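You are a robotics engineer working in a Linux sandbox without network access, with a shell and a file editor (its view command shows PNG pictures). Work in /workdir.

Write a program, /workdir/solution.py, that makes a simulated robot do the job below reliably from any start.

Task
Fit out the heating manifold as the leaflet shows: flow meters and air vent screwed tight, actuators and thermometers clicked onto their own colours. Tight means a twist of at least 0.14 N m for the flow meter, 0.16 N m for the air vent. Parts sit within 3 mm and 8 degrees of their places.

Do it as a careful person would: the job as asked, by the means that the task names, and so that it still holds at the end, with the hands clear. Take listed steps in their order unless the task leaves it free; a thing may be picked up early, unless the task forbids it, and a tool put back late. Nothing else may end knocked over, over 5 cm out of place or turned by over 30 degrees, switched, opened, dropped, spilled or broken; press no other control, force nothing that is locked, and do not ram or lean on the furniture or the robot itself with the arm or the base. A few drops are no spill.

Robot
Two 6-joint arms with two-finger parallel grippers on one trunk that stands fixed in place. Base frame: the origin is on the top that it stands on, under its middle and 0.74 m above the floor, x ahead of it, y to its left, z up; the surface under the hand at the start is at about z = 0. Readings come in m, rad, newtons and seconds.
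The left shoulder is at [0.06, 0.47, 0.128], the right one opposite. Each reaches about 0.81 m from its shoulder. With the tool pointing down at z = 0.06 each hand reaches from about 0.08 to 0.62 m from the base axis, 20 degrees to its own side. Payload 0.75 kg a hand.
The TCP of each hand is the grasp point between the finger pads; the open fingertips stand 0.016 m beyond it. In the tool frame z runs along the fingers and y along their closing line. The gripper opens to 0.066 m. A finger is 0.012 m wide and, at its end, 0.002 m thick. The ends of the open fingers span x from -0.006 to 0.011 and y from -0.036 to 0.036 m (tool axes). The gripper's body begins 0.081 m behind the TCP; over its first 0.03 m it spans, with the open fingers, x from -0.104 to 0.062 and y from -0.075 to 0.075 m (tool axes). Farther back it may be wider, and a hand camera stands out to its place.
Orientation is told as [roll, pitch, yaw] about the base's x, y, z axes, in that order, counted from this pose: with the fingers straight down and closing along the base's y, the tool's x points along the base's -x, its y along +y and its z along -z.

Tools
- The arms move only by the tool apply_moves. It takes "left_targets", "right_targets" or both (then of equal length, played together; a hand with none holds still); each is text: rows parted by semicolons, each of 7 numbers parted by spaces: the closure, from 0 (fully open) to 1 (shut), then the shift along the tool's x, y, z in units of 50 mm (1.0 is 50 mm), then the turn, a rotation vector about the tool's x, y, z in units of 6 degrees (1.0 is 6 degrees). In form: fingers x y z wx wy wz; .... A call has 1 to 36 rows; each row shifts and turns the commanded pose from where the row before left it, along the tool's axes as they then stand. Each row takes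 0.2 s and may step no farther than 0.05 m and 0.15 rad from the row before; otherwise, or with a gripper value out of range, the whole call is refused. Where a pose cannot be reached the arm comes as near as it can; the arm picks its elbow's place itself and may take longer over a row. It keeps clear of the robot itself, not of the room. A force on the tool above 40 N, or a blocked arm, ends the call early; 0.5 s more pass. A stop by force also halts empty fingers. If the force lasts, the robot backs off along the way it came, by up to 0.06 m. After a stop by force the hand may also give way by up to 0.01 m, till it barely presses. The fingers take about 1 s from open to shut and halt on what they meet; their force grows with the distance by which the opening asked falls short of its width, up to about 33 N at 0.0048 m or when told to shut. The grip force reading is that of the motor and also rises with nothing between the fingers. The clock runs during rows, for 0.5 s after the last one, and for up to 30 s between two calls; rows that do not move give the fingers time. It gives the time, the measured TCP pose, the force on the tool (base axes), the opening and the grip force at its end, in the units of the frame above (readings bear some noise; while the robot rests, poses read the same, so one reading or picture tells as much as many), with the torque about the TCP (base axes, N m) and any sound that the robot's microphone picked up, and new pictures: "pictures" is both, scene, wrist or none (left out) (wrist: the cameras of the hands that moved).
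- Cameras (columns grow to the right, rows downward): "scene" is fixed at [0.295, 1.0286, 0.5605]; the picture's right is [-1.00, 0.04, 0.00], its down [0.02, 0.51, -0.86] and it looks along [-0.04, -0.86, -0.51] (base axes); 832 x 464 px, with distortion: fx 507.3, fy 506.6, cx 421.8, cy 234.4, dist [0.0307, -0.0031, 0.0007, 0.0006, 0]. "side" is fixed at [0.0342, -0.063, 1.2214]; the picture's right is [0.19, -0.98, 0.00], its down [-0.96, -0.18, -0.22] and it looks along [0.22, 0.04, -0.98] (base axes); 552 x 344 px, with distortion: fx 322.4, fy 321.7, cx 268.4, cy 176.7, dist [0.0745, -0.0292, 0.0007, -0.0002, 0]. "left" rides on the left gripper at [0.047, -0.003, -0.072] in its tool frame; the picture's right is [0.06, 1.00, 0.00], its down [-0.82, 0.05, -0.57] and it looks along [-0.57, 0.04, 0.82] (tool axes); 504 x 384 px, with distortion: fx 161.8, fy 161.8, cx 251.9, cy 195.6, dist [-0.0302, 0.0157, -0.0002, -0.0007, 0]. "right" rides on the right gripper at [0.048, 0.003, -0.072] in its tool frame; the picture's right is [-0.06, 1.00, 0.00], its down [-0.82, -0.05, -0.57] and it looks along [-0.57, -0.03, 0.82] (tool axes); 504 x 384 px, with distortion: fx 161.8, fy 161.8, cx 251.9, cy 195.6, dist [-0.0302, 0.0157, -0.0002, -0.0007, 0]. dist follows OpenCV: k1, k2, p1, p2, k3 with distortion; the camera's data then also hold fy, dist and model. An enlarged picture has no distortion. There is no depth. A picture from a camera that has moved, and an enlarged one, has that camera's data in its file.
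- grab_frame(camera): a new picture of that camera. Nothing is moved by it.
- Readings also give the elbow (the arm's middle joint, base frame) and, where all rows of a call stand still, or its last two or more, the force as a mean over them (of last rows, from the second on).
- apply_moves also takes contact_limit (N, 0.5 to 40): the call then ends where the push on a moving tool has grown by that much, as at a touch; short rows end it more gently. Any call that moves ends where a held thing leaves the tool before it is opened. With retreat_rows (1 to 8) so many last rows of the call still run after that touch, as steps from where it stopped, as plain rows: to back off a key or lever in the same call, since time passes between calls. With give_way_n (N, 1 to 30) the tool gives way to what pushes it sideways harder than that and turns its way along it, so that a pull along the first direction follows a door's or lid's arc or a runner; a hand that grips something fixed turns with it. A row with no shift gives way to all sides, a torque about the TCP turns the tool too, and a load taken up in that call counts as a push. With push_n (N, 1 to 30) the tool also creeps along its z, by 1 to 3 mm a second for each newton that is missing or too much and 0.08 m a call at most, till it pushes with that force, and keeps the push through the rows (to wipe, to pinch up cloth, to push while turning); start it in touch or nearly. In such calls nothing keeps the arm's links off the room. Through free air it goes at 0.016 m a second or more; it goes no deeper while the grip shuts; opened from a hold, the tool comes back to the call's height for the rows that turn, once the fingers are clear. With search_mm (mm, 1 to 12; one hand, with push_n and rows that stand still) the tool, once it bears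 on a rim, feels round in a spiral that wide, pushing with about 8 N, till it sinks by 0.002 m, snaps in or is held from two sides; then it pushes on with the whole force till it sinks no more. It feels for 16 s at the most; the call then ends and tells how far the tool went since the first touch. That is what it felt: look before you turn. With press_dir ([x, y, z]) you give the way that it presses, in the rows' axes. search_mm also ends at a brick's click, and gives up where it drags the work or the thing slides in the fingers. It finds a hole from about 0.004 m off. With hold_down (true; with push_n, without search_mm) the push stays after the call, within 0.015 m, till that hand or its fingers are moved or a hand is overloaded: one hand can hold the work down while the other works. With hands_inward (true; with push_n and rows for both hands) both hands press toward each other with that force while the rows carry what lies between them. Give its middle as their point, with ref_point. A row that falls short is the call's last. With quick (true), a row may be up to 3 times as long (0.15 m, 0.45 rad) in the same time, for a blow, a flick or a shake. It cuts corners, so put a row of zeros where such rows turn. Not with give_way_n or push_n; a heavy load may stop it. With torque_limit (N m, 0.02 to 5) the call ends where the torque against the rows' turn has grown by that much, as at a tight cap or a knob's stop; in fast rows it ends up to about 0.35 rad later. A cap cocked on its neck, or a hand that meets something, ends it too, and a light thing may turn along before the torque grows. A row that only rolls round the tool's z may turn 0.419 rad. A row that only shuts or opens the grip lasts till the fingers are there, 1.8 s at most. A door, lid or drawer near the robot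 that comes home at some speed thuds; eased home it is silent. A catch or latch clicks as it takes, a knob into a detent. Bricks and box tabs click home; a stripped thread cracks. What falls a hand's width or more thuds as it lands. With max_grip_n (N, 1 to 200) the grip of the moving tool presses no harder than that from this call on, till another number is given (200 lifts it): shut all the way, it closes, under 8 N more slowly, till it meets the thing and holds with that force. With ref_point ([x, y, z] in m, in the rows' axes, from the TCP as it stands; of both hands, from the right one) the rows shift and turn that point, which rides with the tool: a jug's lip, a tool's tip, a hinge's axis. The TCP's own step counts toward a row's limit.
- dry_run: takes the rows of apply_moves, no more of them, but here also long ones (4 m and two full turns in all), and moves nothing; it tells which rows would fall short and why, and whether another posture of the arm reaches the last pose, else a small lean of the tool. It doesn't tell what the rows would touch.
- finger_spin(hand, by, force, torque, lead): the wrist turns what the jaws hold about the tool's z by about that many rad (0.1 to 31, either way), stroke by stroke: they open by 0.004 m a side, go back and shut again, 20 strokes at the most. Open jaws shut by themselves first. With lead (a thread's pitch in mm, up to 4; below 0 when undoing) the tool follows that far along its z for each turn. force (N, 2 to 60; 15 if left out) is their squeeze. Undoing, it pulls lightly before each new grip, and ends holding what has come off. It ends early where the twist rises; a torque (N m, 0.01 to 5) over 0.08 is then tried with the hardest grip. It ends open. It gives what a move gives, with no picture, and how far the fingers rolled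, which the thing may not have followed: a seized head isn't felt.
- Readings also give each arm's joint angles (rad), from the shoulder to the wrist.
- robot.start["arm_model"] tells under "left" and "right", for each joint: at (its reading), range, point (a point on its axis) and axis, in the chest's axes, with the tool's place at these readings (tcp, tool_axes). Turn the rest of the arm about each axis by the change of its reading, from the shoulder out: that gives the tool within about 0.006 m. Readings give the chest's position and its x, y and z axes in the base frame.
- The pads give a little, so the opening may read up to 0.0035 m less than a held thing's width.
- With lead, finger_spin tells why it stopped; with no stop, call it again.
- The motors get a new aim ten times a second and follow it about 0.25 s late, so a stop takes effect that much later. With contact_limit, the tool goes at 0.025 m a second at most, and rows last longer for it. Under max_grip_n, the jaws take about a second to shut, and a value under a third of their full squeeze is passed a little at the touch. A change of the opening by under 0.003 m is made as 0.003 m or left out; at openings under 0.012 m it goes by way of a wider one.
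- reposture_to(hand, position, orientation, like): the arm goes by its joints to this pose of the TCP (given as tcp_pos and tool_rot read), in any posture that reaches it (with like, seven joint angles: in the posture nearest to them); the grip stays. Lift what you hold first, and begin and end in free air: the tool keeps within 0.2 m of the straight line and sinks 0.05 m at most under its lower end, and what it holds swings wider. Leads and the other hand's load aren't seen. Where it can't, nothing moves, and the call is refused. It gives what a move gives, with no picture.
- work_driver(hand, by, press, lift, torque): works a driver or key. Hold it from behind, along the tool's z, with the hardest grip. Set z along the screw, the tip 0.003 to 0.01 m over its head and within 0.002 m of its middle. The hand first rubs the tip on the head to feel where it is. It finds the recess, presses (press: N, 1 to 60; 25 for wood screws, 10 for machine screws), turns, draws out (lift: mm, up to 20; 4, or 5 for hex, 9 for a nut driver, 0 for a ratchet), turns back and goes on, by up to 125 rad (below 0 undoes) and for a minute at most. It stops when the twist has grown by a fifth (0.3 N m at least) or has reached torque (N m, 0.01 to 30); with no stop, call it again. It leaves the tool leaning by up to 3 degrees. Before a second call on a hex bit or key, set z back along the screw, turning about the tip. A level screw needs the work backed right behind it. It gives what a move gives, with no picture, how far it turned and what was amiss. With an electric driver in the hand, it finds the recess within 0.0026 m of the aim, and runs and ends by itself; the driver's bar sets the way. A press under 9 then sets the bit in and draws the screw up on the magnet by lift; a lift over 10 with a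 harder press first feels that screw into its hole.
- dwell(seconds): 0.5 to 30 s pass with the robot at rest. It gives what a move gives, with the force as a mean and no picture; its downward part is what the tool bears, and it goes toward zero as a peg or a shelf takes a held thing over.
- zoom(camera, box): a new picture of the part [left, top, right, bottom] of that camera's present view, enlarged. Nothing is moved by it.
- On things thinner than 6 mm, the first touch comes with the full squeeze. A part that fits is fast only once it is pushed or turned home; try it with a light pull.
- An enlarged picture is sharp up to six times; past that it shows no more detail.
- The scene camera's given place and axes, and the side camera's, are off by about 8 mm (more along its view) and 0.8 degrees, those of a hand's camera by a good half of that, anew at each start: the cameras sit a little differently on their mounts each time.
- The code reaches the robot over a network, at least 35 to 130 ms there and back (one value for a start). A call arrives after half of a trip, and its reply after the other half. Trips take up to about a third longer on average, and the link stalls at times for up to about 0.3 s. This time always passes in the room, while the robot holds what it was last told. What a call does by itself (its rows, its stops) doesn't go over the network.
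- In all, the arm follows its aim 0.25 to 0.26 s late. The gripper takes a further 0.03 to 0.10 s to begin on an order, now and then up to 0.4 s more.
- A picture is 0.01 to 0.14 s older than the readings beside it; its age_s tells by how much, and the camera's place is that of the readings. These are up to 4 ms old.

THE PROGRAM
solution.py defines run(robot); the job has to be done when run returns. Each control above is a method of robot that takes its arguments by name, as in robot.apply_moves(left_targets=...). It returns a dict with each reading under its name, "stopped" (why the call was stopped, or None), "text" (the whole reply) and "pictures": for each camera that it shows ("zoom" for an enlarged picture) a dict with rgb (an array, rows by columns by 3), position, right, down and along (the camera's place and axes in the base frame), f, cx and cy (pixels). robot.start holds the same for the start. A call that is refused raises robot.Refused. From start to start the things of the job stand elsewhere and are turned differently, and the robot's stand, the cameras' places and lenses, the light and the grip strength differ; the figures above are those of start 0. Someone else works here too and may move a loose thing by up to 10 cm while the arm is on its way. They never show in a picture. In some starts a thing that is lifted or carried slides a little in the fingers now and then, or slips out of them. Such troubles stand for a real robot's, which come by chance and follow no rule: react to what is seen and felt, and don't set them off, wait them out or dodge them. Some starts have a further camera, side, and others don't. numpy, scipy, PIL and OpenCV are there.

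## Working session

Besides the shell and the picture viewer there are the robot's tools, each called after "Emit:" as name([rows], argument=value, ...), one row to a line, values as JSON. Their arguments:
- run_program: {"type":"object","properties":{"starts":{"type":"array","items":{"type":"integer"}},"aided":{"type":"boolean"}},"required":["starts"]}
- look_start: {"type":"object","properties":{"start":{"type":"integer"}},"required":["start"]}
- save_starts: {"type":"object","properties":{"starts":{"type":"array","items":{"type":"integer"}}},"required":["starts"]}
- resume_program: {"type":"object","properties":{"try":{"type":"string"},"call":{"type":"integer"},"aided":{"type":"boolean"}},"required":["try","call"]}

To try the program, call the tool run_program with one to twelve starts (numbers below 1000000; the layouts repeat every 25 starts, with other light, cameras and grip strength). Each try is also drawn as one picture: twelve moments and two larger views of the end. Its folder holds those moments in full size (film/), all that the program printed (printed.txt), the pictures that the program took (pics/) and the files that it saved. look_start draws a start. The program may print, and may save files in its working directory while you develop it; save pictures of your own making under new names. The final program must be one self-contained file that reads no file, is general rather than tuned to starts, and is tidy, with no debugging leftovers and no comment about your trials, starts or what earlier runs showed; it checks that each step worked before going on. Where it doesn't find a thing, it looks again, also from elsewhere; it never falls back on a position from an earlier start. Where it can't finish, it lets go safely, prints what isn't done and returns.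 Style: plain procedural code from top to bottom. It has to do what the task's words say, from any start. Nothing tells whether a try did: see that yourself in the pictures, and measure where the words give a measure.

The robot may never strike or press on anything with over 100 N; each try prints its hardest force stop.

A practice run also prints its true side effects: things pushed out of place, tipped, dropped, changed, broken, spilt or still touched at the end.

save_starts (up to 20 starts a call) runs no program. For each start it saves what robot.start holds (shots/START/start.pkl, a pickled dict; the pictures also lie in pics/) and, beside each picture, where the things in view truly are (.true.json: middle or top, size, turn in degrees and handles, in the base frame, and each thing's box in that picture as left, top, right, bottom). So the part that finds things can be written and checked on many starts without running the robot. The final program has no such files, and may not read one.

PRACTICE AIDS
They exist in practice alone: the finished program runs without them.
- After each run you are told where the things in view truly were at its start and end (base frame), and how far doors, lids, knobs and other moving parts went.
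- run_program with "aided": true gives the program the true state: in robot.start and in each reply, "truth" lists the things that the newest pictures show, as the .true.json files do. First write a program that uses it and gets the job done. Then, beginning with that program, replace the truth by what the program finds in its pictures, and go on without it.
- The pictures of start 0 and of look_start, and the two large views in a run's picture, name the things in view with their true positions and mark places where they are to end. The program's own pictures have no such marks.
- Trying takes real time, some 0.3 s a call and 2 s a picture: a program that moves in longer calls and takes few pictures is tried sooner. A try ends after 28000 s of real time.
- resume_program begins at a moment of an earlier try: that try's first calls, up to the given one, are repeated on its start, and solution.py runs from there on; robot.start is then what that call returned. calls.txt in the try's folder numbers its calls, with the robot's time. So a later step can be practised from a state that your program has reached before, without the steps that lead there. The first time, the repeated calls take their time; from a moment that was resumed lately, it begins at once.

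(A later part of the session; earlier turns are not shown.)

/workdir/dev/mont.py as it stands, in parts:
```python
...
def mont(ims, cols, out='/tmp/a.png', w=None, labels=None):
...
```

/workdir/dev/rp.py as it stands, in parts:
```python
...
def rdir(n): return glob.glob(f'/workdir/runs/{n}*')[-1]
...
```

Emit:
run_program(starts=[38,39,40,41,42,43,44,45,46,47,48,49])

```text
start 38: the program ran to its end; ended at 1568 s after 796 calls; force stops 0; side effects: none; picture: runs/040_start38/film.png
truly, at the start (base frame, m): locking collar middle [0.603, 0.256, 0.007], turned -60.0 degrees; locking collar middle [0.469, 0.33, 0.007], turned 34.0 degrees; locking collar middle [0.126, 0.116, 0.007], turned 166.0 degrees; locking collar middle [0.281, 0.429, 0.007], turned -44.0 degrees; valve insert middle [0.463, -0.589, 0.016], turned -101.0 degrees; valve insert middle [0.207, -0.282, 0.016], turned -92.0 degrees; valve insert middle [0.393, -0.476, 0.016], turned -144.0 degrees; valve insert middle [0.445, -0.321, 0.016], turned 83.0 degrees; yellow actuator middle [0.203, -0.462, 0.02], turned -161.0 degrees; blue actuator middle [0.49, -0.512, 0.02], turned -89.0 degrees; green actuator middle [0.475, -0.212, 0.02], turned -43.0 degrees; orange actuator middle [0.51, -0.435, 0.02], turned -139.0 degrees; flow meter middle [0.404, 0.408, 0.011], turned -142.0 degrees; flow meter middle [0.136, 0.051, 0.011], turned 156.0 degrees; flow meter middle [0.553, 0.23, 0.011], turned -90.0 degrees; flow meter middle [0.168, 0.333, 0.011], turned 149.0 degrees
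truly, at the end (base frame, m): locking collar middle [0.38, -0.016, 0.113], turned -102.0 degrees; locking collar middle [0.379, -0.182, 0.113], turned -71.0 degrees; locking collar middle [0.38, -0.072, 0.113], turned 136.0 degrees; locking collar middle [0.38, -0.126, 0.113], turned -15.0 degrees; valve insert middle [0.27, -0.125, 0.096], turned -29.0 degrees; valve insert middle [0.27, -0.016, 0.095], turned -57.0 degrees; valve insert middle [0.269, -0.18, 0.097], turned -81.0 degrees; valve insert middle [0.27, -0.07, 0.096], turned 155.0 degrees; yellow actuator middle [0.269, -0.126, 0.108], turned -99.0 degrees; blue actuator middle [0.27, -0.016, 0.108], turned -93.0 degrees; green actuator middle [0.27, -0.071, 0.108], turned -74.0 degrees; orange actuator middle [0.269, -0.181, 0.108], turned -104.0 degrees; flow meter middle [0.38, -0.016, 0.114], turned 105.0 degrees; flow meter middle [0.379, -0.126, 0.114], turned -21.0 degrees; flow meter middle [0.38, -0.071, 0.114], turned -149.0 degrees; flow meter middle [0.379, -0.181, 0.114], turned -18.0 degrees
The manifold is fitted out.

start 39: the program ran to its end; ended at 1508 s after 782 calls; force stops 0; side effects: none; picture: runs/040_start39/film.png
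truly, at the start (base frame, m): locking collar middle [0.184, 0.296, 0.007], turned 86.0 degrees; locking collar middle [0.434, 0.122, 0.007], turned -153.0 degrees; locking collar middle [0.055, 0.172, 0.007], turned 104.0 degrees; locking collar middle [0.431, 0.218, 0.007], turned 160.0 degrees; valve insert middle [0.297, -0.358, 0.016], turned -61.0 degrees; valve insert middle [0.438, -0.392, 0.016], turned 83.0 degrees; valve insert middle [0.404, -0.324, 0.016], turned 179.0 degrees; valve insert middle [0.114, -0.249, 0.016], turned -6.0 degrees; yellow actuator middle [0.481, -0.316, 0.02], turned -23.0 degrees; blue actuator middle [0.511, -0.418, 0.02], turned 95.0 degrees; green actuator middle [0.418, -0.212, 0.02], turned 41.0 degrees; orange actuator middle [0.326, -0.288, 0.02], turned -90.0 degrees; flow meter middle [0.335, 0.156, 0.011], turned 50.0 degrees; flow meter middle [0.095, -0.016, 0.011], turned 115.0 degrees; flow meter middle [0.508, 0.343, 0.011], turned 155.0 degrees; flow meter middle [0.433, -0.021, 0.011], turned 101.0 degrees
truly, at the end (base frame, m): locking collar middle [0.33, -0.074, 0.113], turned 174.0 degrees; locking collar middle [0.33, 0.036, 0.113], turned -169.0 degrees; locking collar middle [0.329, -0.019, 0.113], turned -160.0 degrees; locking collar middle [0.33, -0.128, 0.113], turned 50.0 degrees; valve insert middle [0.22, -0.019, 0.095], turned -1.0 degrees; valve insert middle [0.22, -0.074, 0.095], turned 140.0 degrees; valve insert middle [0.22, -0.129, 0.096], turned -136.0 degrees; valve insert middle [0.22, 0.036, 0.096], turned -2.0 degrees; yellow actuator middle [0.22, -0.074, 0.108], turned -99.0 degrees; blue actuator middle [0.219, 0.036, 0.108], turned -139.0 degrees; green actuator middle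 [0.219, -0.019, 0.108], turned -151.0 degrees; orange actuator middle [0.22, -0.129, 0.108], turned -84.0 degrees; flow meter middle [0.33, -0.129, 0.114], turned 155.0 degrees; flow meter middle [0.33, -0.074, 0.114], turned 154.0 degrees; flow meter middle [0.329, 0.036, 0.114], turned 27.0 degrees; flow meter middle [0.329, -0.019, 0.114], turned -173.0 degrees
The manifold is fitted out.

start 40: the program ran to its end; ended at 1568 s after 818 calls; force stops 0; side effects: none; picture: runs/040_start40/film.png
truly, at the start (base frame, m): locking collar middle [0.436, 0.402, 0.007], turned -174.0 degrees; locking collar middle [0.495, 0.422, 0.007], turned -137.0 degrees; locking collar middle [0.437, 0.323, 0.007], turned -71.0 degrees; locking collar middle [0.221, 0.221, 0.007], turned 130.0 degrees; valve insert middle [0.469, -0.116, 0.016], turned 173.0 degrees; valve insert middle [0.448, -0.167, 0.016], turned 88.0 degrees; valve insert middle [0.338, -0.467, 0.016], turned -91.0 degrees; valve insert middle [0.323, -0.532, 0.016], turned 102.0 degrees; yellow actuator middle [0.462, -0.039, 0.02], turned 124.0 degrees; blue actuator middle [0.118, -0.33, 0.02], turned -1.0 degrees; green actuator middle [0.186, -0.157, 0.02], turned -1.0 degrees; orange actuator middle [0.415, -0.347, 0.02], turned 78.0 degrees; flow meter middle [0.139, 0.333, 0.011], turned 121.0 degrees; flow meter middle [0.47, 0.16, 0.011], turned -9.0 degrees; flow meter middle [0.464, 0.255, 0.011], turned 68.0 degrees; flow meter middle [0.154, 0.051, 0.011], turned 148.0 degrees
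truly, at the end (base frame, m): locking collar middle [0.379, 0.03, 0.113], turned 128.0 degrees; locking collar middle [0.379, 0.085, 0.113], turned 165.0 degrees; locking collar middle [0.378, -0.025, 0.113], turned -109.0 degrees; locking collar middle [0.378, -0.08, 0.113], turned 159.0 degrees; valve insert middle [0.27, 0.085, 0.095], turned 120.0 degrees; valve insert middle [0.269, -0.024, 0.095], turned 147.0 degrees; valve insert middle [0.269, 0.031, 0.095], turned -20.0 degrees; valve insert middle [0.268, -0.08, 0.095], turned 62.0 degrees; yellow actuator middle [0.269, -0.025, 0.108], turned 165.0 degrees; blue actuator middle [0.269, 0.085, 0.108], turned -59.0 degrees; green actuator middle [0.269, 0.03, 0.108], turned 160.0 degrees; orange actuator middle [0.268, -0.08, 0.108], turned -89.0 degrees; flow meter middle [0.378, -0.081, 0.114], turned 152.0 degrees; flow meter middle [0.379, 0.029, 0.114], turned 175.0 degrees; flow meter middle [0.379, 0.084, 0.114], turned -127.0 degrees; flow meter middle [0.379, -0.026, 0.114], turned -174.0 degrees
The manifold is fitted out.

start 41: the program ran to its end; ended at 2822 s after 1317 calls; force stops 0; side effects: none; picture: runs/040_start41/film.png
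truly, at the start (base frame, m): locking collar middle [0.522, 0.296, 0.007], turned -106.0 degrees; locking collar middle [0.555, 0.229, 0.007], turned 30.0 degrees; locking collar middle [0.439, 0.155, 0.007], turned 146.0 degrees; locking collar middle [0.552, 0.169, 0.007], turned 158.0 degrees; valve insert middle [0.375, -0.31, 0.016], turned 35.0 degrees; valve insert middle [0.121, -0.315, 0.016], turned 69.0 degrees; valve insert middle [0.177, -0.06, 0.016], turned -23.0 degrees; valve insert middle [0.374, -0.481, 0.016], turned -128.0 degrees; yellow actuator middle [0.49, -0.271, 0.02], turned -65.0 degrees; blue actuator middle [0.47, -0.517, 0.02], turned 42.0 degrees; green actuator middle [0.191, -0.172, 0.02], turned -163.0 degrees; orange actuator middle [0.473, -0.176, 0.02], turned -113.0 degrees; flow meter middle [0.17, 0.228, 0.011], turned 161.0 degrees; flow meter middle [0.283, 0.114, 0.011], turned 163.0 degrees; flow meter middle [0.513, 0.01, 0.011], turned -3.0 degrees; flow meter middle [0.17, 0.374, 0.011], turned -65.0 degrees
truly, at the end (base frame, m): locking collar middle [0.374, -0.184, 0.113], turned -113.0 degrees; locking collar middle [0.377, -0.073, 0.113], turned -1.0 degrees; locking collar middle [0.376, -0.129, 0.113], turned -149.0 degrees; locking collar middle [0.379, -0.018, 0.113], turned 79.0 degrees; valve insert middle [0.265, -0.18, 0.095], turned 14.0 degrees; valve insert middle [0.266, -0.126, 0.096], turned -171.0 degrees; valve insert middle [0.269, -0.016, 0.095], turned -36.0 degrees; valve insert middle [0.268, -0.07, 0.096], turned -64.0 degrees; yellow actuator middle [0.266, -0.126, 0.108], turned -92.0 degrees; blue actuator middle [0.269, -0.016, 0.108], turned 122.0 degrees; green actuator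 middle [0.268, -0.071, 0.108], turned -92.0 degrees; orange actuator middle [0.265, -0.181, 0.108], turned -74.0 degrees; flow meter middle [0.379, -0.019, 0.114], turned 55.0 degrees; flow meter middle [0.375, -0.184, 0.114], turned -144.0 degrees; flow meter middle [0.376, -0.129, 0.114], turned -28.0 degrees; flow meter middle [0.378, -0.074, 0.114], turned -170.0 degrees
The manifold is fitted out.

start 42: the program ran to its end; ended at 1667 s after 878 calls; force stops 0; side effects: none; picture: runs/040_start42/film.png
truly, at the start (base frame, m): locking collar middle [0.538, 0.329, 0.007], turned 171.0 degrees; locking collar middle [0.448, 0.091, 0.007], turned 87.0 degrees; locking collar middle [0.45, 0.281, 0.007], turned 126.0 degrees; locking collar middle [0.464, 0.041, 0.007], turned 44.0 degrees; valve insert middle [0.427, -0.5, 0.016], turned -67.0 degrees; valve insert middle [0.435, -0.314, 0.016], turned 17.0 degrees; valve insert middle [0.442, -0.272, 0.016], turned -60.0 degrees; valve insert middle [0.414, -0.457, 0.016], turned 109.0 degrees; yellow actuator middle [0.146, -0.321, 0.02], turned 10.0 degrees; blue actuator middle [0.353, -0.319, 0.02], turned 10.0 degrees; green actuator middle [0.512, -0.482, 0.02], turned -89.0 degrees; orange actuator middle [0.408, -0.219, 0.02], turned -175.0 degrees; flow meter middle [0.456, 0.379, 0.011], turned 166.0 degrees; flow meter middle [0.336, 0.21, 0.011], turned 129.0 degrees; flow meter middle [0.389, 0.484, 0.011], turned -38.0 degrees; flow meter middle [0.156, 0.222, 0.011], turned 118.0 degrees
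truly, at the end (base frame, m): locking collar middle [0.378, 0.029, 0.113], turned 123.0 degrees; locking collar middle [0.377, -0.026, 0.113], turned 134.0 degrees; locking collar middle [0.378, 0.083, 0.113], turned 104.0 degrees; locking collar middle [0.378, -0.082, 0.113], turned 77.0 degrees; valve insert middle [0.268, -0.081, 0.095], turned -1.0 degrees; valve insert middle [0.268, -0.025, 0.095], turned 59.0 degrees; valve insert middle [0.268, 0.029, 0.095], turned -60.0 degrees; valve insert middle [0.268, 0.084, 0.095], turned -146.0 degrees; yellow actuator middle [0.268, -0.026, 0.108], turned -92.0 degrees; blue actuator middle [0.268, 0.084, 0.108], turned -76.0 degrees; green actuator middle [0.268, 0.029, 0.108], turned -90.0 degrees; orange actuator middle [0.267, -0.081, 0.108], turned -46.0 degrees; flow meter middle [0.378, -0.026, 0.114], turned -152.0 degrees; flow meter middle [0.377, -0.081, 0.114], turned -153.0 degrees; flow meter middle [0.378, 0.029, 0.114], turned -151.0 degrees; flow meter middle [0.378, 0.084, 0.114], turned 86.0 degrees
The manifold is fitted out.

start 43: the program ran to its end; ended at 1510 s after 804 calls; force stops 0; side effects: none; picture: runs/040_start43/film.png
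truly, at the start (base frame, m): locking collar middle [0.216, 0.539, 0.007], turned 131.0 degrees; locking collar middle [0.208, 0.222, 0.007], turned -85.0 degrees; locking collar middle [0.109, 0.298, 0.007], turned -139.0 degrees; locking collar middle [0.506, 0.126, 0.007], turned -21.0 degrees; valve insert middle [0.313, -0.539, 0.016], turned 147.0 degrees; valve insert middle [0.494, -0.172, 0.016], turned -5.0 degrees; valve insert middle [0.442, -0.063, 0.016], turned 23.0 degrees; valve insert middle [0.183, -0.111, 0.016], turned 118.0 degrees; yellow actuator middle [0.54, -0.312, 0.02], turned -147.0 degrees; blue actuator middle [0.076, -0.175, 0.02], turned -57.0 degrees; green actuator middle [0.452, -0.442, 0.02], turned 160.0 degrees; orange actuator middle [0.421, -0.358, 0.02], turned 141.0 degrees; flow meter middle [0.126, 0.156, 0.011], turned 56.0 degrees; flow meter middle [0.201, 0.344, 0.011], turned 93.0 degrees; flow meter middle [0.196, 0.085, 0.011], turned -145.0 degrees; flow meter middle [0.366, 0.209, 0.011], turned 168.0 degrees
truly, at the end (base frame, m): locking collar middle [0.378, -0.08, 0.113], turned -91.0 degrees; locking collar middle [0.378, 0.03, 0.113], turned -94.0 degrees; locking collar middle [0.378, -0.026, 0.113], turned 117.0 degrees; locking collar middle [0.378, 0.085, 0.113], turned -33.0 degrees; valve insert middle [0.269, 0.03, 0.095], turned -130.0 degrees; valve insert middle [0.269, 0.085, 0.095], turned 129.0 degrees; yellow actuator middle [0.268, -0.025, 0.108], turned -89.0 degrees; blue actuator middle [0.269, 0.085, 0.108], turned -92.0 degrees; green actuator middle [0.268, 0.03, 0.108], turned -165.0 degrees; orange actuator middle [0.268, -0.08, 0.108], turned -87.0 degrees; flow meter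 middle [0.379, 0.084, 0.114], turned 72.0 degrees; flow meter middle [0.378, 0.029, 0.114], turned -70.0 degrees; flow meter middle [0.378, -0.026, 0.114], turned -149.0 degrees; flow meter middle [0.378, -0.081, 0.114], turned 136.0 degrees; air vent middle [0.378, -0.139, 0.113], turned 54.0 degrees; red thermometer middle [0.379, 0.139, 0.093], turned -144.0 degrees
The manifold is fitted out.

start 44: the program ran to its end; ended at 1671 s after 900 calls; force stops 0; side effects: none; picture: runs/040_start44/film.png
truly, at the start (base frame, m): locking collar middle [0.406, 0.225, 0.007], turned 160.0 degrees; locking collar middle [0.417, 0.126, 0.007], turned -23.0 degrees; locking collar middle [0.084, 0.313, 0.007], turned 79.0 degrees; locking collar middle [0.48, 0.53, 0.007], turned -95.0 degrees; valve insert middle [0.326, -0.434, 0.016], turned -174.0 degrees; valve insert middle [0.306, -0.197, 0.016], turned 165.0 degrees; valve insert middle [0.277, -0.345, 0.016], turned 65.0 degrees; valve insert middle [0.175, -0.277, 0.016], turned -105.0 degrees; yellow actuator middle [0.399, -0.178, 0.02], turned -4.0 degrees; blue actuator middle [0.439, -0.116, 0.02], turned -175.0 degrees; green actuator middle [0.451, -0.295, 0.02], turned 136.0 degrees; orange actuator middle [0.087, 0.051, 0.02], turned -102.0 degrees; flow meter middle [0.541, 0.418, 0.011], turned 109.0 degrees; flow meter middle [0.066, 0.193, 0.011], turned -171.0 degrees; flow meter middle [0.318, 0.575, 0.011], turned 127.0 degrees; flow meter middle [0.383, 0.355, 0.011], turned -109.0 degrees
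truly, at the end (base frame, m): locking collar middle [0.328, 0.025, 0.113], turned 134.0 degrees; locking collar middle [0.328, 0.08, 0.113], turned -24.0 degrees; locking collar middle [0.328, -0.03, 0.113], turned -169.0 degrees; locking collar middle [0.329, 0.135, 0.113], turned -161.0 degrees; valve insert middle [0.218, -0.029, 0.095], turned -105.0 degrees; valve insert middle [0.218, 0.026, 0.097], turned -158.0 degrees; valve insert middle [0.219, 0.08, 0.095], turned -33.0 degrees; valve insert middle [0.219, 0.135, 0.095], turned -53.0 degrees; yellow actuator middle [0.218, 0.025, 0.108], turned -72.0 degrees; blue actuator middle [0.219, 0.135, 0.108], turned 83.0 degrees; green actuator middle [0.218, 0.08, 0.108], turned -139.0 degrees; orange actuator middle [0.218, -0.03, 0.108], turned -79.0 degrees; flow meter middle [0.328, -0.03, 0.114], turned -92.0 degrees; flow meter middle [0.328, 0.08, 0.114], turned -152.0 degrees; flow meter middle [0.328, 0.025, 0.114], turned -157.0 degrees; flow meter middle [0.329, 0.135, 0.114], turned 56.0 degrees
The manifold is fitted out.

start 45: the program ran to its end; ended at 1449 s after 744 calls; force stops 0; side effects: none; picture: runs/040_start45/film.png
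truly, at the start (base frame, m): locking collar middle [0.467, 0.061, 0.007], turned 62.0 degrees; locking collar middle [0.282, 0.49, 0.007], turned -67.0 degrees; locking collar middle [0.472, 0.181, 0.007], turned 131.0 degrees; locking collar middle [0.508, 0.392, 0.007], turned -146.0 degrees; valve insert middle [0.163, -0.041, 0.016], turned -126.0 degrees; valve insert middle [0.468, -0.005, 0.016], turned 124.0 degrees; valve insert middle [0.223, -0.204, 0.016], turned -176.0 degrees; valve insert middle [0.346, -0.55, 0.016], turned -64.0 degrees; yellow actuator middle [0.407, -0.461, 0.02], turned 17.0 degrees; blue actuator middle [0.091, -0.248, 0.02], turned -153.0 degrees; green actuator middle [0.391, -0.283, 0.02], turned -87.0 degrees; orange actuator middle [0.499, -0.307, 0.02], turned 136.0 degrees; flow meter middle [0.529, 0.19, 0.011], turned 153.0 degrees; flow meter middle [0.126, 0.199, 0.011], turned 157.0 degrees; flow meter middle [0.175, 0.388, 0.011], turned 13.0 degrees; flow meter middle [0.14, 0.093, 0.011], turned 88.0 degrees
truly, at the end (base frame, m): locking collar middle [0.378, -0.027, 0.113], turned 118.0 degrees; locking collar middle [0.377, -0.082, 0.113], turned 90.0 degrees; locking collar middle [0.378, 0.029, 0.113], turned 108.0 degrees; locking collar middle [0.379, 0.084, 0.113], turned 169.0 degrees; valve insert middle [0.268, -0.026, 0.095], turned -142.0 degrees; valve insert middle [0.267, -0.079, 0.095], turned 157.0 degrees; valve insert middle [0.269, 0.03, 0.095], turned -154.0 degrees; valve insert middle [0.27, 0.084, 0.095], turned 7.0 degrees; yellow actuator middle [0.268, -0.025, 0.108], turned -93.0 degrees; blue actuator middle [0.269, 0.085, 0.108], turned -179.0 degrees; green actuator middle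 [0.268, 0.03, 0.108], turned -133.0 degrees; orange actuator middle [0.267, -0.08, 0.108], turned -90.0 degrees; flow meter middle [0.378, 0.028, 0.114], turned -170.0 degrees; flow meter middle [0.379, 0.083, 0.114], turned -142.0 degrees; flow meter middle [0.377, -0.082, 0.114], turned 178.0 degrees; flow meter middle [0.378, -0.027, 0.114], turned -173.0 degrees
The manifold is fitted out.

start 46: the program ran to its end; ended at 1537 s after 785 calls; force stops 0; side effects: none; picture: runs/040_start46/film.png
truly, at the start (base frame, m): locking collar middle [0.311, 0.629, 0.007], turned 65.0 degrees; locking collar middle [0.45, 0.377, 0.007], turned 137.0 degrees; locking collar middle [0.212, 0.459, 0.007], turned -74.0 degrees; locking collar middle [0.437, 0.58, 0.007], turned -16.0 degrees; valve insert middle [0.359, -0.114, 0.016], turned 143.0 degrees; valve insert middle [0.194, 0.015, 0.016], turned 87.0 degrees; valve insert middle [0.446, 0.03, 0.016], turned -172.0 degrees; valve insert middle [0.36, -0.173, 0.016], turned 123.0 degrees; yellow actuator middle [0.326, -0.457, 0.02], turned -158.0 degrees; blue actuator middle [0.498, -0.051, 0.02], turned -111.0 degrees; green actuator middle [0.43, -0.122, 0.02], turned 4.0 degrees; orange actuator middle [0.134, -0.121, 0.02], turned -72.0 degrees; flow meter middle [0.563, 0.365, 0.011], turned -92.0 degrees; flow meter middle [0.475, 0.258, 0.011], turned 79.0 degrees; flow meter middle [0.369, 0.303, 0.011], turned 17.0 degrees; flow meter middle [0.448, 0.472, 0.011], turned 30.0 degrees
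truly, at the end (base frame, m): locking collar middle [0.379, 0.075, 0.113], turned -33.0 degrees; locking collar middle [0.379, 0.185, 0.113], turned 91.0 degrees; locking collar middle [0.378, 0.02, 0.113], turned -18.0 degrees; locking collar middle [0.379, 0.13, 0.113], turned -94.0 degrees; valve insert middle [0.269, 0.075, 0.095], turned 137.0 degrees; valve insert middle [0.269, 0.186, 0.095], turned 53.0 degrees; valve insert middle [0.269, 0.02, 0.095], turned -140.0 degrees; valve insert middle [0.269, 0.13, 0.095], turned 179.0 degrees; yellow actuator middle [0.269, 0.075, 0.108], turned -73.0 degrees; blue actuator middle [0.269, 0.185, 0.108], turned -75.0 degrees; green actuator middle [0.269, 0.13, 0.108], turned -150.0 degrees; orange actuator middle [0.269, 0.02, 0.108], turned -73.0 degrees; flow meter middle [0.379, 0.185, 0.114], turned 38.0 degrees; flow meter middle [0.379, 0.075, 0.114], turned -143.0 degrees; flow meter middle [0.379, 0.02, 0.114], turned 96.0 degrees; flow meter middle [0.379, 0.13, 0.114], turned -141.0 degrees
The manifold is fitted out.

start 47: the program ran to its end; ended at 1551 s after 817 calls; force stops 0; side effects: none; picture: runs/040_start47/film.png
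truly, at the start (base frame, m): locking collar middle [0.447, 0.282, 0.007], turned -136.0 degrees; locking collar middle [0.577, 0.386, 0.007], turned -153.0 degrees; locking collar middle [0.505, -0.04, 0.007], turned 162.0 degrees; locking collar middle [0.452, -0.049, 0.007], turned 145.0 degrees; valve insert middle [0.463, -0.473, 0.016], turned 151.0 degrees; valve insert middle [0.152, -0.34, 0.016], turned 60.0 degrees; valve insert middle [0.457, -0.263, 0.016], turned 1.0 degrees; valve insert middle [0.362, -0.509, 0.016], turned -46.0 degrees; yellow actuator middle [0.145, -0.203, 0.02], turned 86.0 degrees; blue actuator middle [0.395, -0.407, 0.02], turned 99.0 degrees; green actuator middle [0.302, -0.549, 0.02], turned -3.0 degrees; orange actuator middle [0.551, -0.211, 0.02], turned -12.0 degrees; flow meter middle [0.424, 0.437, 0.011], turned 109.0 degrees; flow meter middle [0.465, 0.203, 0.011], turned 153.0 degrees; flow meter middle [0.182, 0.166, 0.011], turned 117.0 degrees; flow meter middle [0.548, 0.501, 0.011], turned 60.0 degrees
truly, at the end (base frame, m): locking collar middle [0.378, 0.084, 0.113], turned -166.0 degrees; locking collar middle [0.377, 0.029, 0.113], turned 146.0 degrees; locking collar middle [0.377, -0.027, 0.113], turned -171.0 degrees; locking collar middle [0.376, -0.082, 0.113], turned 63.0 degrees; valve insert middle [0.268, 0.03, 0.095], turned -148.0 degrees; valve insert middle [0.267, -0.08, 0.095], turned -168.0 degrees; valve insert middle [0.268, 0.084, 0.097], turned 37.0 degrees; valve insert middle [0.267, -0.025, 0.097], turned 16.0 degrees; yellow actuator middle [0.267, -0.025, 0.108], turned -90.0 degrees; blue actuator middle [0.268, 0.085, 0.108], turned -143.0 degrees; green actuator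 middle [0.268, 0.03, 0.108], turned -97.0 degrees; orange actuator middle [0.267, -0.08, 0.108], turned -94.0 degrees; flow meter middle [0.378, 0.029, 0.114], turned -151.0 degrees; flow meter middle [0.378, 0.084, 0.114], turned -114.0 degrees; flow meter middle [0.377, -0.081, 0.114], turned 170.0 degrees; flow meter middle [0.377, -0.026, 0.114], turned -174.0 degrees
The manifold is fitted out.

start 48: the program ran to its end; ended at 1432 s after 745 calls; force stops 0; side effects: none; picture: runs/040_start48/film.png
truly, at the start (base frame, m): locking collar middle [0.287, 0.437, 0.007], turned 3.0 degrees; locking collar middle [0.442, -0.061, 0.007], turned -22.0 degrees; locking collar middle [0.402, 0.291, 0.007], turned 33.0 degrees; locking collar middle [0.383, 0.21, 0.007], turned 13.0 degrees; valve insert middle [0.356, -0.257, 0.016], turned -29.0 degrees; valve insert middle [0.324, -0.411, 0.016], turned 159.0 degrees; valve insert middle [0.379, -0.409, 0.016], turned 81.0 degrees; valve insert middle [0.45, -0.422, 0.016], turned -47.0 degrees; yellow actuator middle [0.47, -0.482, 0.02], turned 29.0 degrees; blue actuator middle [0.304, -0.489, 0.02], turned -92.0 degrees; green actuator middle [0.332, -0.333, 0.02], turned -154.0 degrees; orange actuator middle [0.413, -0.146, 0.02], turned 61.0 degrees; flow meter middle [0.418, 0.461, 0.011], turned -157.0 degrees; flow meter middle [0.376, 0.368, 0.011], turned -127.0 degrees; flow meter middle [0.413, 0.044, 0.011], turned -127.0 degrees; flow meter middle [0.131, 0.169, 0.011], turned 176.0 degrees
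truly, at the end (base frame, m): locking collar middle [0.328, -0.13, 0.113], turned -124.0 degrees; locking collar middle [0.328, -0.02, 0.113], turned -151.0 degrees; locking collar middle [0.328, -0.075, 0.113], turned -49.0 degrees; locking collar middle [0.328, 0.035, 0.113], turned 0.0 degrees; valve insert middle [0.218, -0.075, 0.096], turned -156.0 degrees; valve insert middle [0.219, 0.035, 0.096], turned 144.0 degrees; valve insert middle [0.219, -0.019, 0.095], turned 17.0 degrees; yellow actuator middle [0.219, -0.075, 0.108], turned -118.0 degrees; blue actuator middle [0.219, 0.035, 0.108], turned -88.0 degrees; green actuator middle [0.219, -0.02, 0.108], turned 152.0 degrees; orange actuator middle [0.218, -0.13, 0.108], turned -92.0 degrees; flow meter middle [0.329, 0.035, 0.114], turned 135.0 degrees; flow meter middle [0.329, -0.075, 0.114], turned 158.0 degrees; flow meter middle [0.328, -0.13, 0.114], turned -40.0 degrees; flow meter middle [0.329, -0.02, 0.114], turned -157.0 degrees; air vent middle [0.328, -0.188, 0.113], turned 95.0 degrees
The manifold is fitted out.

start 49: the program ran to its end; ended at 1393 s after 729 calls; force stops 0; side effects: none; picture: runs/040_start49/film.png
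truly, at the start (base frame, m): locking collar middle [0.164, 0.342, 0.007], turned 147.0 degrees; locking collar middle [0.363, 0.568, 0.007], turned 95.0 degrees; locking collar middle [0.489, 0.105, 0.007], turned 48.0 degrees; locking collar middle [0.488, 0.539, 0.007], turned -57.0 degrees; valve insert middle [0.211, -0.267, 0.016], turned 9.0 degrees; valve insert middle [0.534, -0.023, 0.016], turned 178.0 degrees; valve insert middle [0.202, -0.112, 0.016], turned -126.0 degrees; valve insert middle [0.424, -0.373, 0.016], turned -126.0 degrees; yellow actuator middle [0.292, -0.502, 0.02], turned 164.0 degrees; blue actuator middle [0.399, -0.287, 0.02], turned 79.0 degrees; green actuator middle [0.361, -0.17, 0.02], turned -59.0 degrees; orange actuator middle [0.474, -0.219, 0.02], turned -172.0 degrees; flow meter middle [0.493, 0.38, 0.011], turned 146.0 degrees; flow meter middle [0.499, 0.219, 0.011], turned -89.0 degrees; flow meter middle [0.571, 0.311, 0.011], turned -64.0 degrees; flow meter middle [0.164, 0.242, 0.011], turned 169.0 degrees
truly, at the end (base frame, m): locking collar middle [0.377, -0.031, 0.113], turned 0.0 degrees; locking collar middle [0.377, 0.023, 0.113], turned 15.0 degrees; locking collar middle [0.378, 0.079, 0.113], turned 35.0 degrees; locking collar middle [0.378, 0.134, 0.113], turned -134.0 degrees; valve insert middle [0.268, 0.08, 0.095], turned 35.0 degrees; valve insert middle [0.267, -0.03, 0.095], turned -169.0 degrees; valve insert middle [0.269, 0.134, 0.095], turned -158.0 degrees; valve insert middle [0.268, 0.025, 0.095], turned -77.0 degrees; yellow actuator middle [0.268, 0.025, 0.108], turned -180.0 degrees; blue actuator middle [0.269, 0.135, 0.108], turned -164.0 degrees; green actuator middle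 [0.268, 0.08, 0.108], turned -77.0 degrees; orange actuator middle [0.267, -0.03, 0.108], turned -91.0 degrees; flow meter middle [0.379, 0.134, 0.114], turned 66.0 degrees; flow meter middle [0.378, 0.079, 0.114], turned -137.0 degrees; flow meter middle [0.378, 0.024, 0.114], turned -159.0 degrees; flow meter middle [0.377, -0.031, 0.114], turned -175.0 degrees
The manifold is fitted out.
```

```bash
cd /workdir && ./sm 040 | grep -v "out of reach" | cut -c1-150; ls runs/040_start38/film | head -20
```

```text
040_start38 prep 226.000 acts 36 taps 20 staging 6 twists 0.29 0.27 0.37 0.3 0.34 | [796] real s 1978.846 cpu 125.889
     [444] air vent 8 : the part does not lie as it was thought to
     [657] green actuator 5 : the part is not seen where it was
     [747] red thermometer 9 : no grasp brings it to its place
040_start39 prep 208.600 acts 35 taps 20 staging 2 twists 0.27 0.3 0.22 0.32 0.34 | [782] real s 2015.242 cpu 153.069
     [147] flow meter 1 : the hand does not get to its place
     [292] flow meter 3 : no grasp brings it to its place
     [304] flow meter 3 : no flow meter is found
040_start40 prep 203.300 acts 33 taps 21 staging 3 twists 0.35 0.28 0.35 0.26 0.33 | [818] real s 2019.869 cpu 153.401
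     [505] valve insert 4 : the part is not seen where it was
     [661] blue actuator 4 : the part is not seen where it was
040_start41 prep 204.500 acts 44 taps 24 staging 4 twists 0.25 0.26 0.37 0.29 0.38 | [1317] real s 3306.359 cpu 411.485
     [169] flow meter 1 : the flow meter is not seen on its port
     [503] flow meter 1 : no grasp brings it to its place
     [643] flow meter 3 : no flow meter is found
     [1046] blue actuator 4 : the manifold is not where it was
     [1075] blue actuator 4 : the manifold is not where it was
     [1108] blue actuator 4 : the manifold is not where it was
040_start42 prep 261.700 acts 39 taps 22 staging 2 twists 0.28 0.27 0.29 0.29 0.36 | [878] real s 2173.509 cpu 157.645
     [272] flow meter 3 : no grasp brings it to its place
     [285] flow meter 3 : no flow meter is found
     [292] flow meter 3 : no grasp brings it to its place
     [775] orange actuator 7 : the part does not lie as it was thought to
     [306]  stopped in row 4 (left hand): the held thing left the tool
040_start43 prep 198.800 acts 31 taps 22 staging 3 twists 0.24 0.3 0.28 0.27 0.33 | [804] real s 1999.481 cpu 135.772
     [282] flow meter 3 : no grasp brings it to its place
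040_start44 prep 196.500 acts 33 taps 28 staging 2 twists 0.33 0.28 0.29 0.26 0.4 | [900] real s 2247.746 cpu 152.747
     [573] valve insert 6 : the part does not lie as it was thought to
     [637] blue actuator 4 : the part does not lie as it was thought to
040_start45 prep 237.700 acts 29 taps 19 staging 2 twists 0.41 0.28 0.29 0.28 0.29 | [744] real s 1881.279 cpu 108.097
     [697] red thermometer 9 : no grasp brings it to its place
040_start46 prep 214.000 acts 33 taps 24 staging 1 twists 0.3 0.3 0.35 0.3 0.35 | [785] real s 2029.923 cpu 141.932
     [232] flow meter 3 : no grasp brings it to its place
     [246] flow meter 3 : no grasp brings it to its place
040_start47 prep 233.700 acts 32 taps 20 staging 3 twists 0.3 0.3 0.29 0.33 0.36 | [817] real s 1993.502 cpu 130.441
     [105] flow meter 0 : the arm was stopped on its way: stopped in row 7 (left hand): the held thing left the tool; the commanded pose
     [761] red thermometer 9 : no grasp brings it to its place
     [105]  heard: thud | stopped in row 7 (left hand): the held thing left the tool
040_start48 prep 216.300 acts 30 taps 19 staging 2 twists 0.27 0.35 0.28 0.28 0.3 | [745] real s 1845.286 cpu 118.316
     [602] green actuator 5 : the arm was stopped on its way: stopped in row 6 (right hand): the held thing left the tool; the commanded pos
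     [640] yellow actuator 6 : the part is not in the fingers as it should be
     [602]  heard: thud | stopped in row 6 (right hand): the held thing left the tool
     [640]  stopped in row 6 (right hand): the held thing left the tool
040_start49 prep 205.300 acts 27 taps 19 staging 2 twists 0.23 0.35 0.39 0.28 0.29 | [729] real s 1825.207 cpu 103.256
00_0s.png
01_47s.png
02_108s.png
03_168s.png
04_251s.png
05_349s.png
06_550s.png
07_756s.png
08_945s.png
09_1110s.png
10_1379s.png
11_1568s.png
```

```bash
cd /workdir && python3 - <<'EOF'
from PIL import Image
im=Image.open('runs/040_start38/film.png'); print(im.size)
im=Image.open('runs/040_start38/film/11_1568s.png'); print(im.size)
EOF
X="saved|plan|out of reach|settle|again|push" ./lg 040_start41 140 260 150 | head -70
```

```text
(1280, 1000)
(640, 400)
[140] twists [0. 0.3 0.25]
[140] stroke -0.4,-0.1,1.7 t0.5 Fz-1 23.300 1.076 0.250
[142] home 0.687 154 0.687 [0.02 0.87 0.05 -0.43 -0.12 1.72]
[142] inspect flow meter 0.565 259 [0.09 -0.47 0.48] [-0.16 0.37] 0.568
[144] ===== flow meter 1 t 312.300 
[144] -> 1.784 left [166.69 373.02 10.61] direct 0.025 [18.34 0. 23.54] -52.500 [0. 0. 1.] [379.8 -70.95 80.18]
[151] gripped 23.300 33.000 [18.67 0.06 24.25] [-0.79 0. -0.61] [18.34 0. 23.54]
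[155] held 0.739 0.762 382 [-0.07 0.37 0.08] [-0.25 -0.6 0.33]
[155] home 0.759 404 0.803 [0.07 0.67 0.22 -4.14 -0.99 2.34]
[158] above -0.0,0.2,13.5 t0.2 Fz0
[165] ===== flow meter 1 t 356.100 
[169] home 0.754 143 0.763 [-0.04 0.7 -0. -0.11 0.02 5.63]
[169] inspect flow meter 0.532 328 [0.13 0.09 4.8 ] [-0.33 0.15] 0.548
[169] ===== flow meter 1 t 365.500 the flow meter is not seen on its port
[172] home 0.670 176 0.711 [-0.23 0.49 0.01 0.27 -0.29 0.78]
[172] inspect flow meter 0.423 277 [0.12 0.3 4.73] [-0.21 -0.18] 0.451
[174] home 0.620 472 0.639 [0.02 0.11 0.01 -0.43 -0.59 2.55]
[174] inspect flow meter 0.492 284 [-0.02 0.32 4.47] [-0.17 -0.34] 0.501
[176] home 0.593 659 0.617 [-0.08 -0.26 0.04 -0.19 -1.03 -1.82]
[176] inspect flow meter 0.520 285 [0.07 0.2 4.3 ] [-0.52 0.28] 0.529
[180] found flow meter -0.005 [0.13 59. 0.47 0. -0.98] [-96.34 -116.39 11.51] [0.6 -0.78 -0.19]
[180] found flow meter 0.060 [0.11 58. 0.6 0. -0.98] [-92.89 -112.4 11.24] [0.42 -0.89 -0.16]
[180] found flow meter 0.371 [0.17 58. 0.68 0. -0.28] [-84.63 -106.91 11.21] [0.48 -0.86 -0.18]
[180] found flow meter 0.094 [0.14 67. 0.26 0. -0.34] [-94.08 -138.39 11.34] [0.8 -0.59 -0.14]
[180] found flow meter 0.537 [0.31 42. 0.65 0. 0.56] [480.9 -76.07 19.57] [0.9 0.29 0.33]
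[180] found flow meter 0.537 [0.31 42. 0.65 0. 0.56] [480.9 -76.07 19.57] [0.9 0.29 0.33]
[180] found flow meter 0.236 [0.14 50. 0.71 0. -0.66] [-63.54 -93.39 18.87] [0.24 -0.92 0.3 ]
[180] found flow meter 0.513 [0.31 40. 0.62 0. 0.59] [481.53 -69.93 19.18] [0.9 -0.31 0.31]
[180] found flow meter 0.075 [0.06 50. 0.42 0. -0.32] [-73.69 -157.84 18.88] [-0.04 0.94 0.35]
[180] found flow meter 0.314 [0.12 51. 0.63 0. -0.15] [-72.23 -166.18 11.4 ] [0.07 0.99 -0.13]
[180] found valve insert 0.292 [0.46 27. 0.1 0. -0.02] [400.86 216.79 9.44] [0.96 0.18 0.22]
[186] found flow meter 0.428 [0.35 99. 0.25 0. 0.14] [318.88 114.04 11.4 ] [0.95 0.29 -0.13]
[192] found valve insert 0.089 [0.23 23. 0.26 0. -0.13] [187.73 -618.01 9.09] [-0.94 0.33 -0.01]
[199] found valve insert 0.362 [0.18 43. 0.57 0. 0.25] [468.86 -336.04 15.93] [0.04 -0.01 1. ]
[199] found valve insert 0.281 [0.13 43. 0.51 0. 0.27] [468.61 -334.16 15.74] [0.01 0.01 1. ]
[214] found flow meter -0.008 [0.04 48. 0.17 0. 0.25] [438.23 -439.63 11.36] [0.56 -0.82 -0.14]
[214] found blue actuator 0.090 [0.18 23. 0.28 0. 0.21] [417.13 -438.38 19.59] [-1. 0.02 0.02]
[214] found flow meter -0.007 [0.09 63. 0.03 0. 0.16] [445.65 -440.49 11.27] [-0.06 -0.99 -0.13]
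[229] found flow meter 0.326 [0.17 39. 0.77 0. -0.45] [-69.93 391.35 11.07] [-0.07 -0.99 -0.12]
[229] found flow meter 0.326 [0.17 39. 0.77 0. -0.45] [-69.93 391.35 11.07] [-0.07 -0.99 -0.12]
[229] found flow meter 0.353 [0.13 43. 0.64 0. 0.29] [-72.35 363.53 11.43] [0.02 0.99 -0.14]
[232] found blue actuator 0.359 [0.44 18. 0.38 0. 0.14] [306.51 -298.72 19.68] [-0.99 -0.12 0.01]
[232] found flow meter 0.207 [0.16 30. 0.42 0. 0.24] [682.01 -810.33 11.39] [-0.99 -0.08 -0.13]
[232] found flow meter 0.207 [0.16 30. 0.42 0. 0.24] [682.01 -810.33 11.39] [-0.99 -0.08 -0.13]
[232] found blue actuator 0.377 [0.45 19. 0.37 0. 0.12] [304.24 -294.89 19.71] [-0.99 -0.12 0. ]
```

View /workdir/runs/040_start41/film.png

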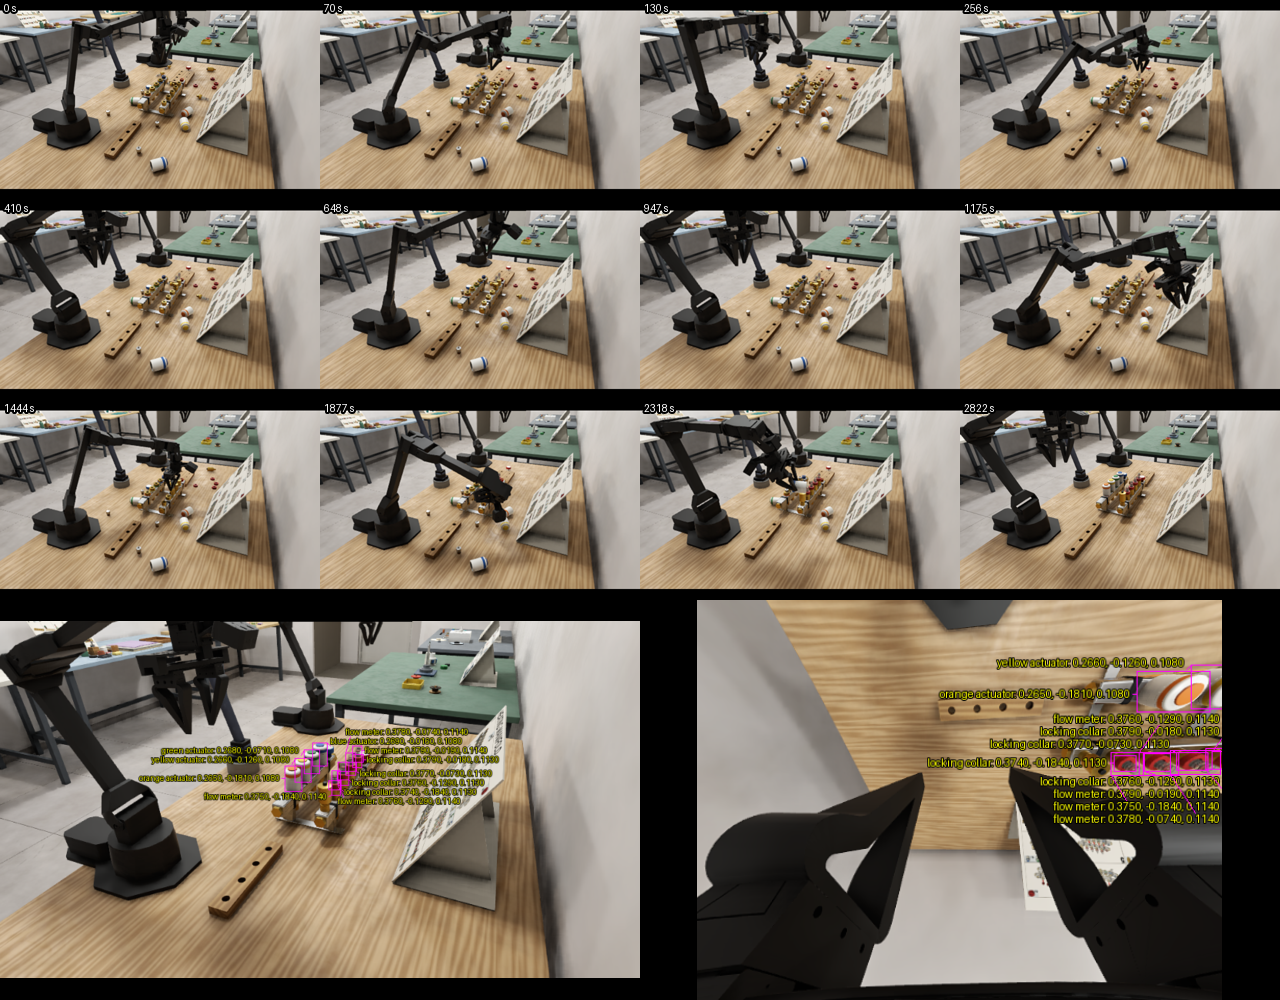

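```bash
cd /workdir && cat > /tmp/t.py <<'EOF'
d=rdir('040_start41')+'/dbg/'
fs=sorted(glob.glob(d+'0169*inspect*')+glob.glob(d+'0172*inspect*')+glob.glob(d+'0174*inspect*')+glob.glob(d+'1046*')+glob.glob(d+'1075*'))
print(fs); mont(fs,3,w=520)
EOF
./rx /tmp/t.py; X="saved|plan|out of reach|settle|again .*\[|push|found" ./lg 040_start41 1030 1135 130 | head -50
```

```text
['/workdir/runs/040_start41/dbg/0169_45inspect.jpg', '/workdir/runs/040_start41/dbg/0172_47inspect.jpg', '/workdir/runs/040_start41/dbg/0174_49inspect.jpg', '/workdir/runs/040_start41/dbg/1046_47home.jpg', '/workdir/runs/040_start41/dbg/1075_50home.jpg']
[1038] home 0.534 214 0.700 [-1.11 -0.25 0.02 -0.16 -0.84 -6.32]
[1038] inspect valve insert 0.553 165 [0.39 0.48 0.64] [0.71 0.54] 0.752
[1038] ===== blue actuator 4 t 2203.300 
[1038] -> 2.881 right [473.04 -517.08 21.51] direct 0.039 [28.97 0. 25.7 ] -52.500 [0. 0. 1.] [266.2 -16.6 81.08]
[1043] gripped 38.100 33.300 [28.49 -0.6 25.41] [-0.79 -0. -0.61] [28.97 0. 25.7 ]
[1046] held 0.786 0.794 215 [-0.2 0.3 0.62] [-0.02 0.54 0.02]
[1046] home 0.454 719 0.468 [2.79 -0.89 0.13 -3.83 0.7 -16.47]
[1046] ===== blue actuator 4 t 2224.000 the manifold is not where it was
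[1066] ===== blue actuator 4 t 2279.500 
[1066] -> 2.085 right [422.86 -426.03 20.12] direct 0.039 [31.44 0. 28. ] -60.000 [0. 0. 1.] [268.6 -17.65 81.08]
[1071] gripped 37.600 32.600 [30.58 0.17 27.86] [-0.87 -0. -0.5 ] [31.44 0. 28. ]
[1075] held 0.738 0.753 209 [1.05 0.37 1.31] [-0.2 0.47 0.35]
[1075] home 0.445 764 0.457 [0.52 0.17 0.14 -4.62 0.95 0.1 ]
[1075] ===== blue actuator 4 t 2303.600 the manifold is not where it was
[1098] ===== blue actuator 4 t 2362.600 
[1098] -> 2.107 right [427.23 -421.38 20.04] direct 0.039 [31.44 0. 28. ] -60.000 [0. 0. 1.] [268.54 -17.8 81.08]
[1103] gripped 37.800 33.300 [30.06 0.26 28.01] [-0.86 -0. -0.5 ] [31.44 0. 28. ]
[1108] held 0.741 0.752 190 [0.88 0.27 0.48] [-0.01 0.99 0.02]
[1108] home 0.465 661 0.478 [1.58 -0.03 0.12 -0.73 0.78 2.05]
[1108] ===== blue actuator 4 t 2387.900 the manifold is not where it was
[1128] ===== blue actuator 4 t 2442.300 
[1128] -> 2.097 right [424.84 -419.98 20.07] direct 0.039 [31.44 0. 28. ] -60.000 [0. 0. 1.] [268.58 -17.48 81.08]
[1133] gripped 38.100 32.500 [29.71 -2.43 28.95] [-0.87 0.01 -0.5 ] [31.44 0. 28. ]
```

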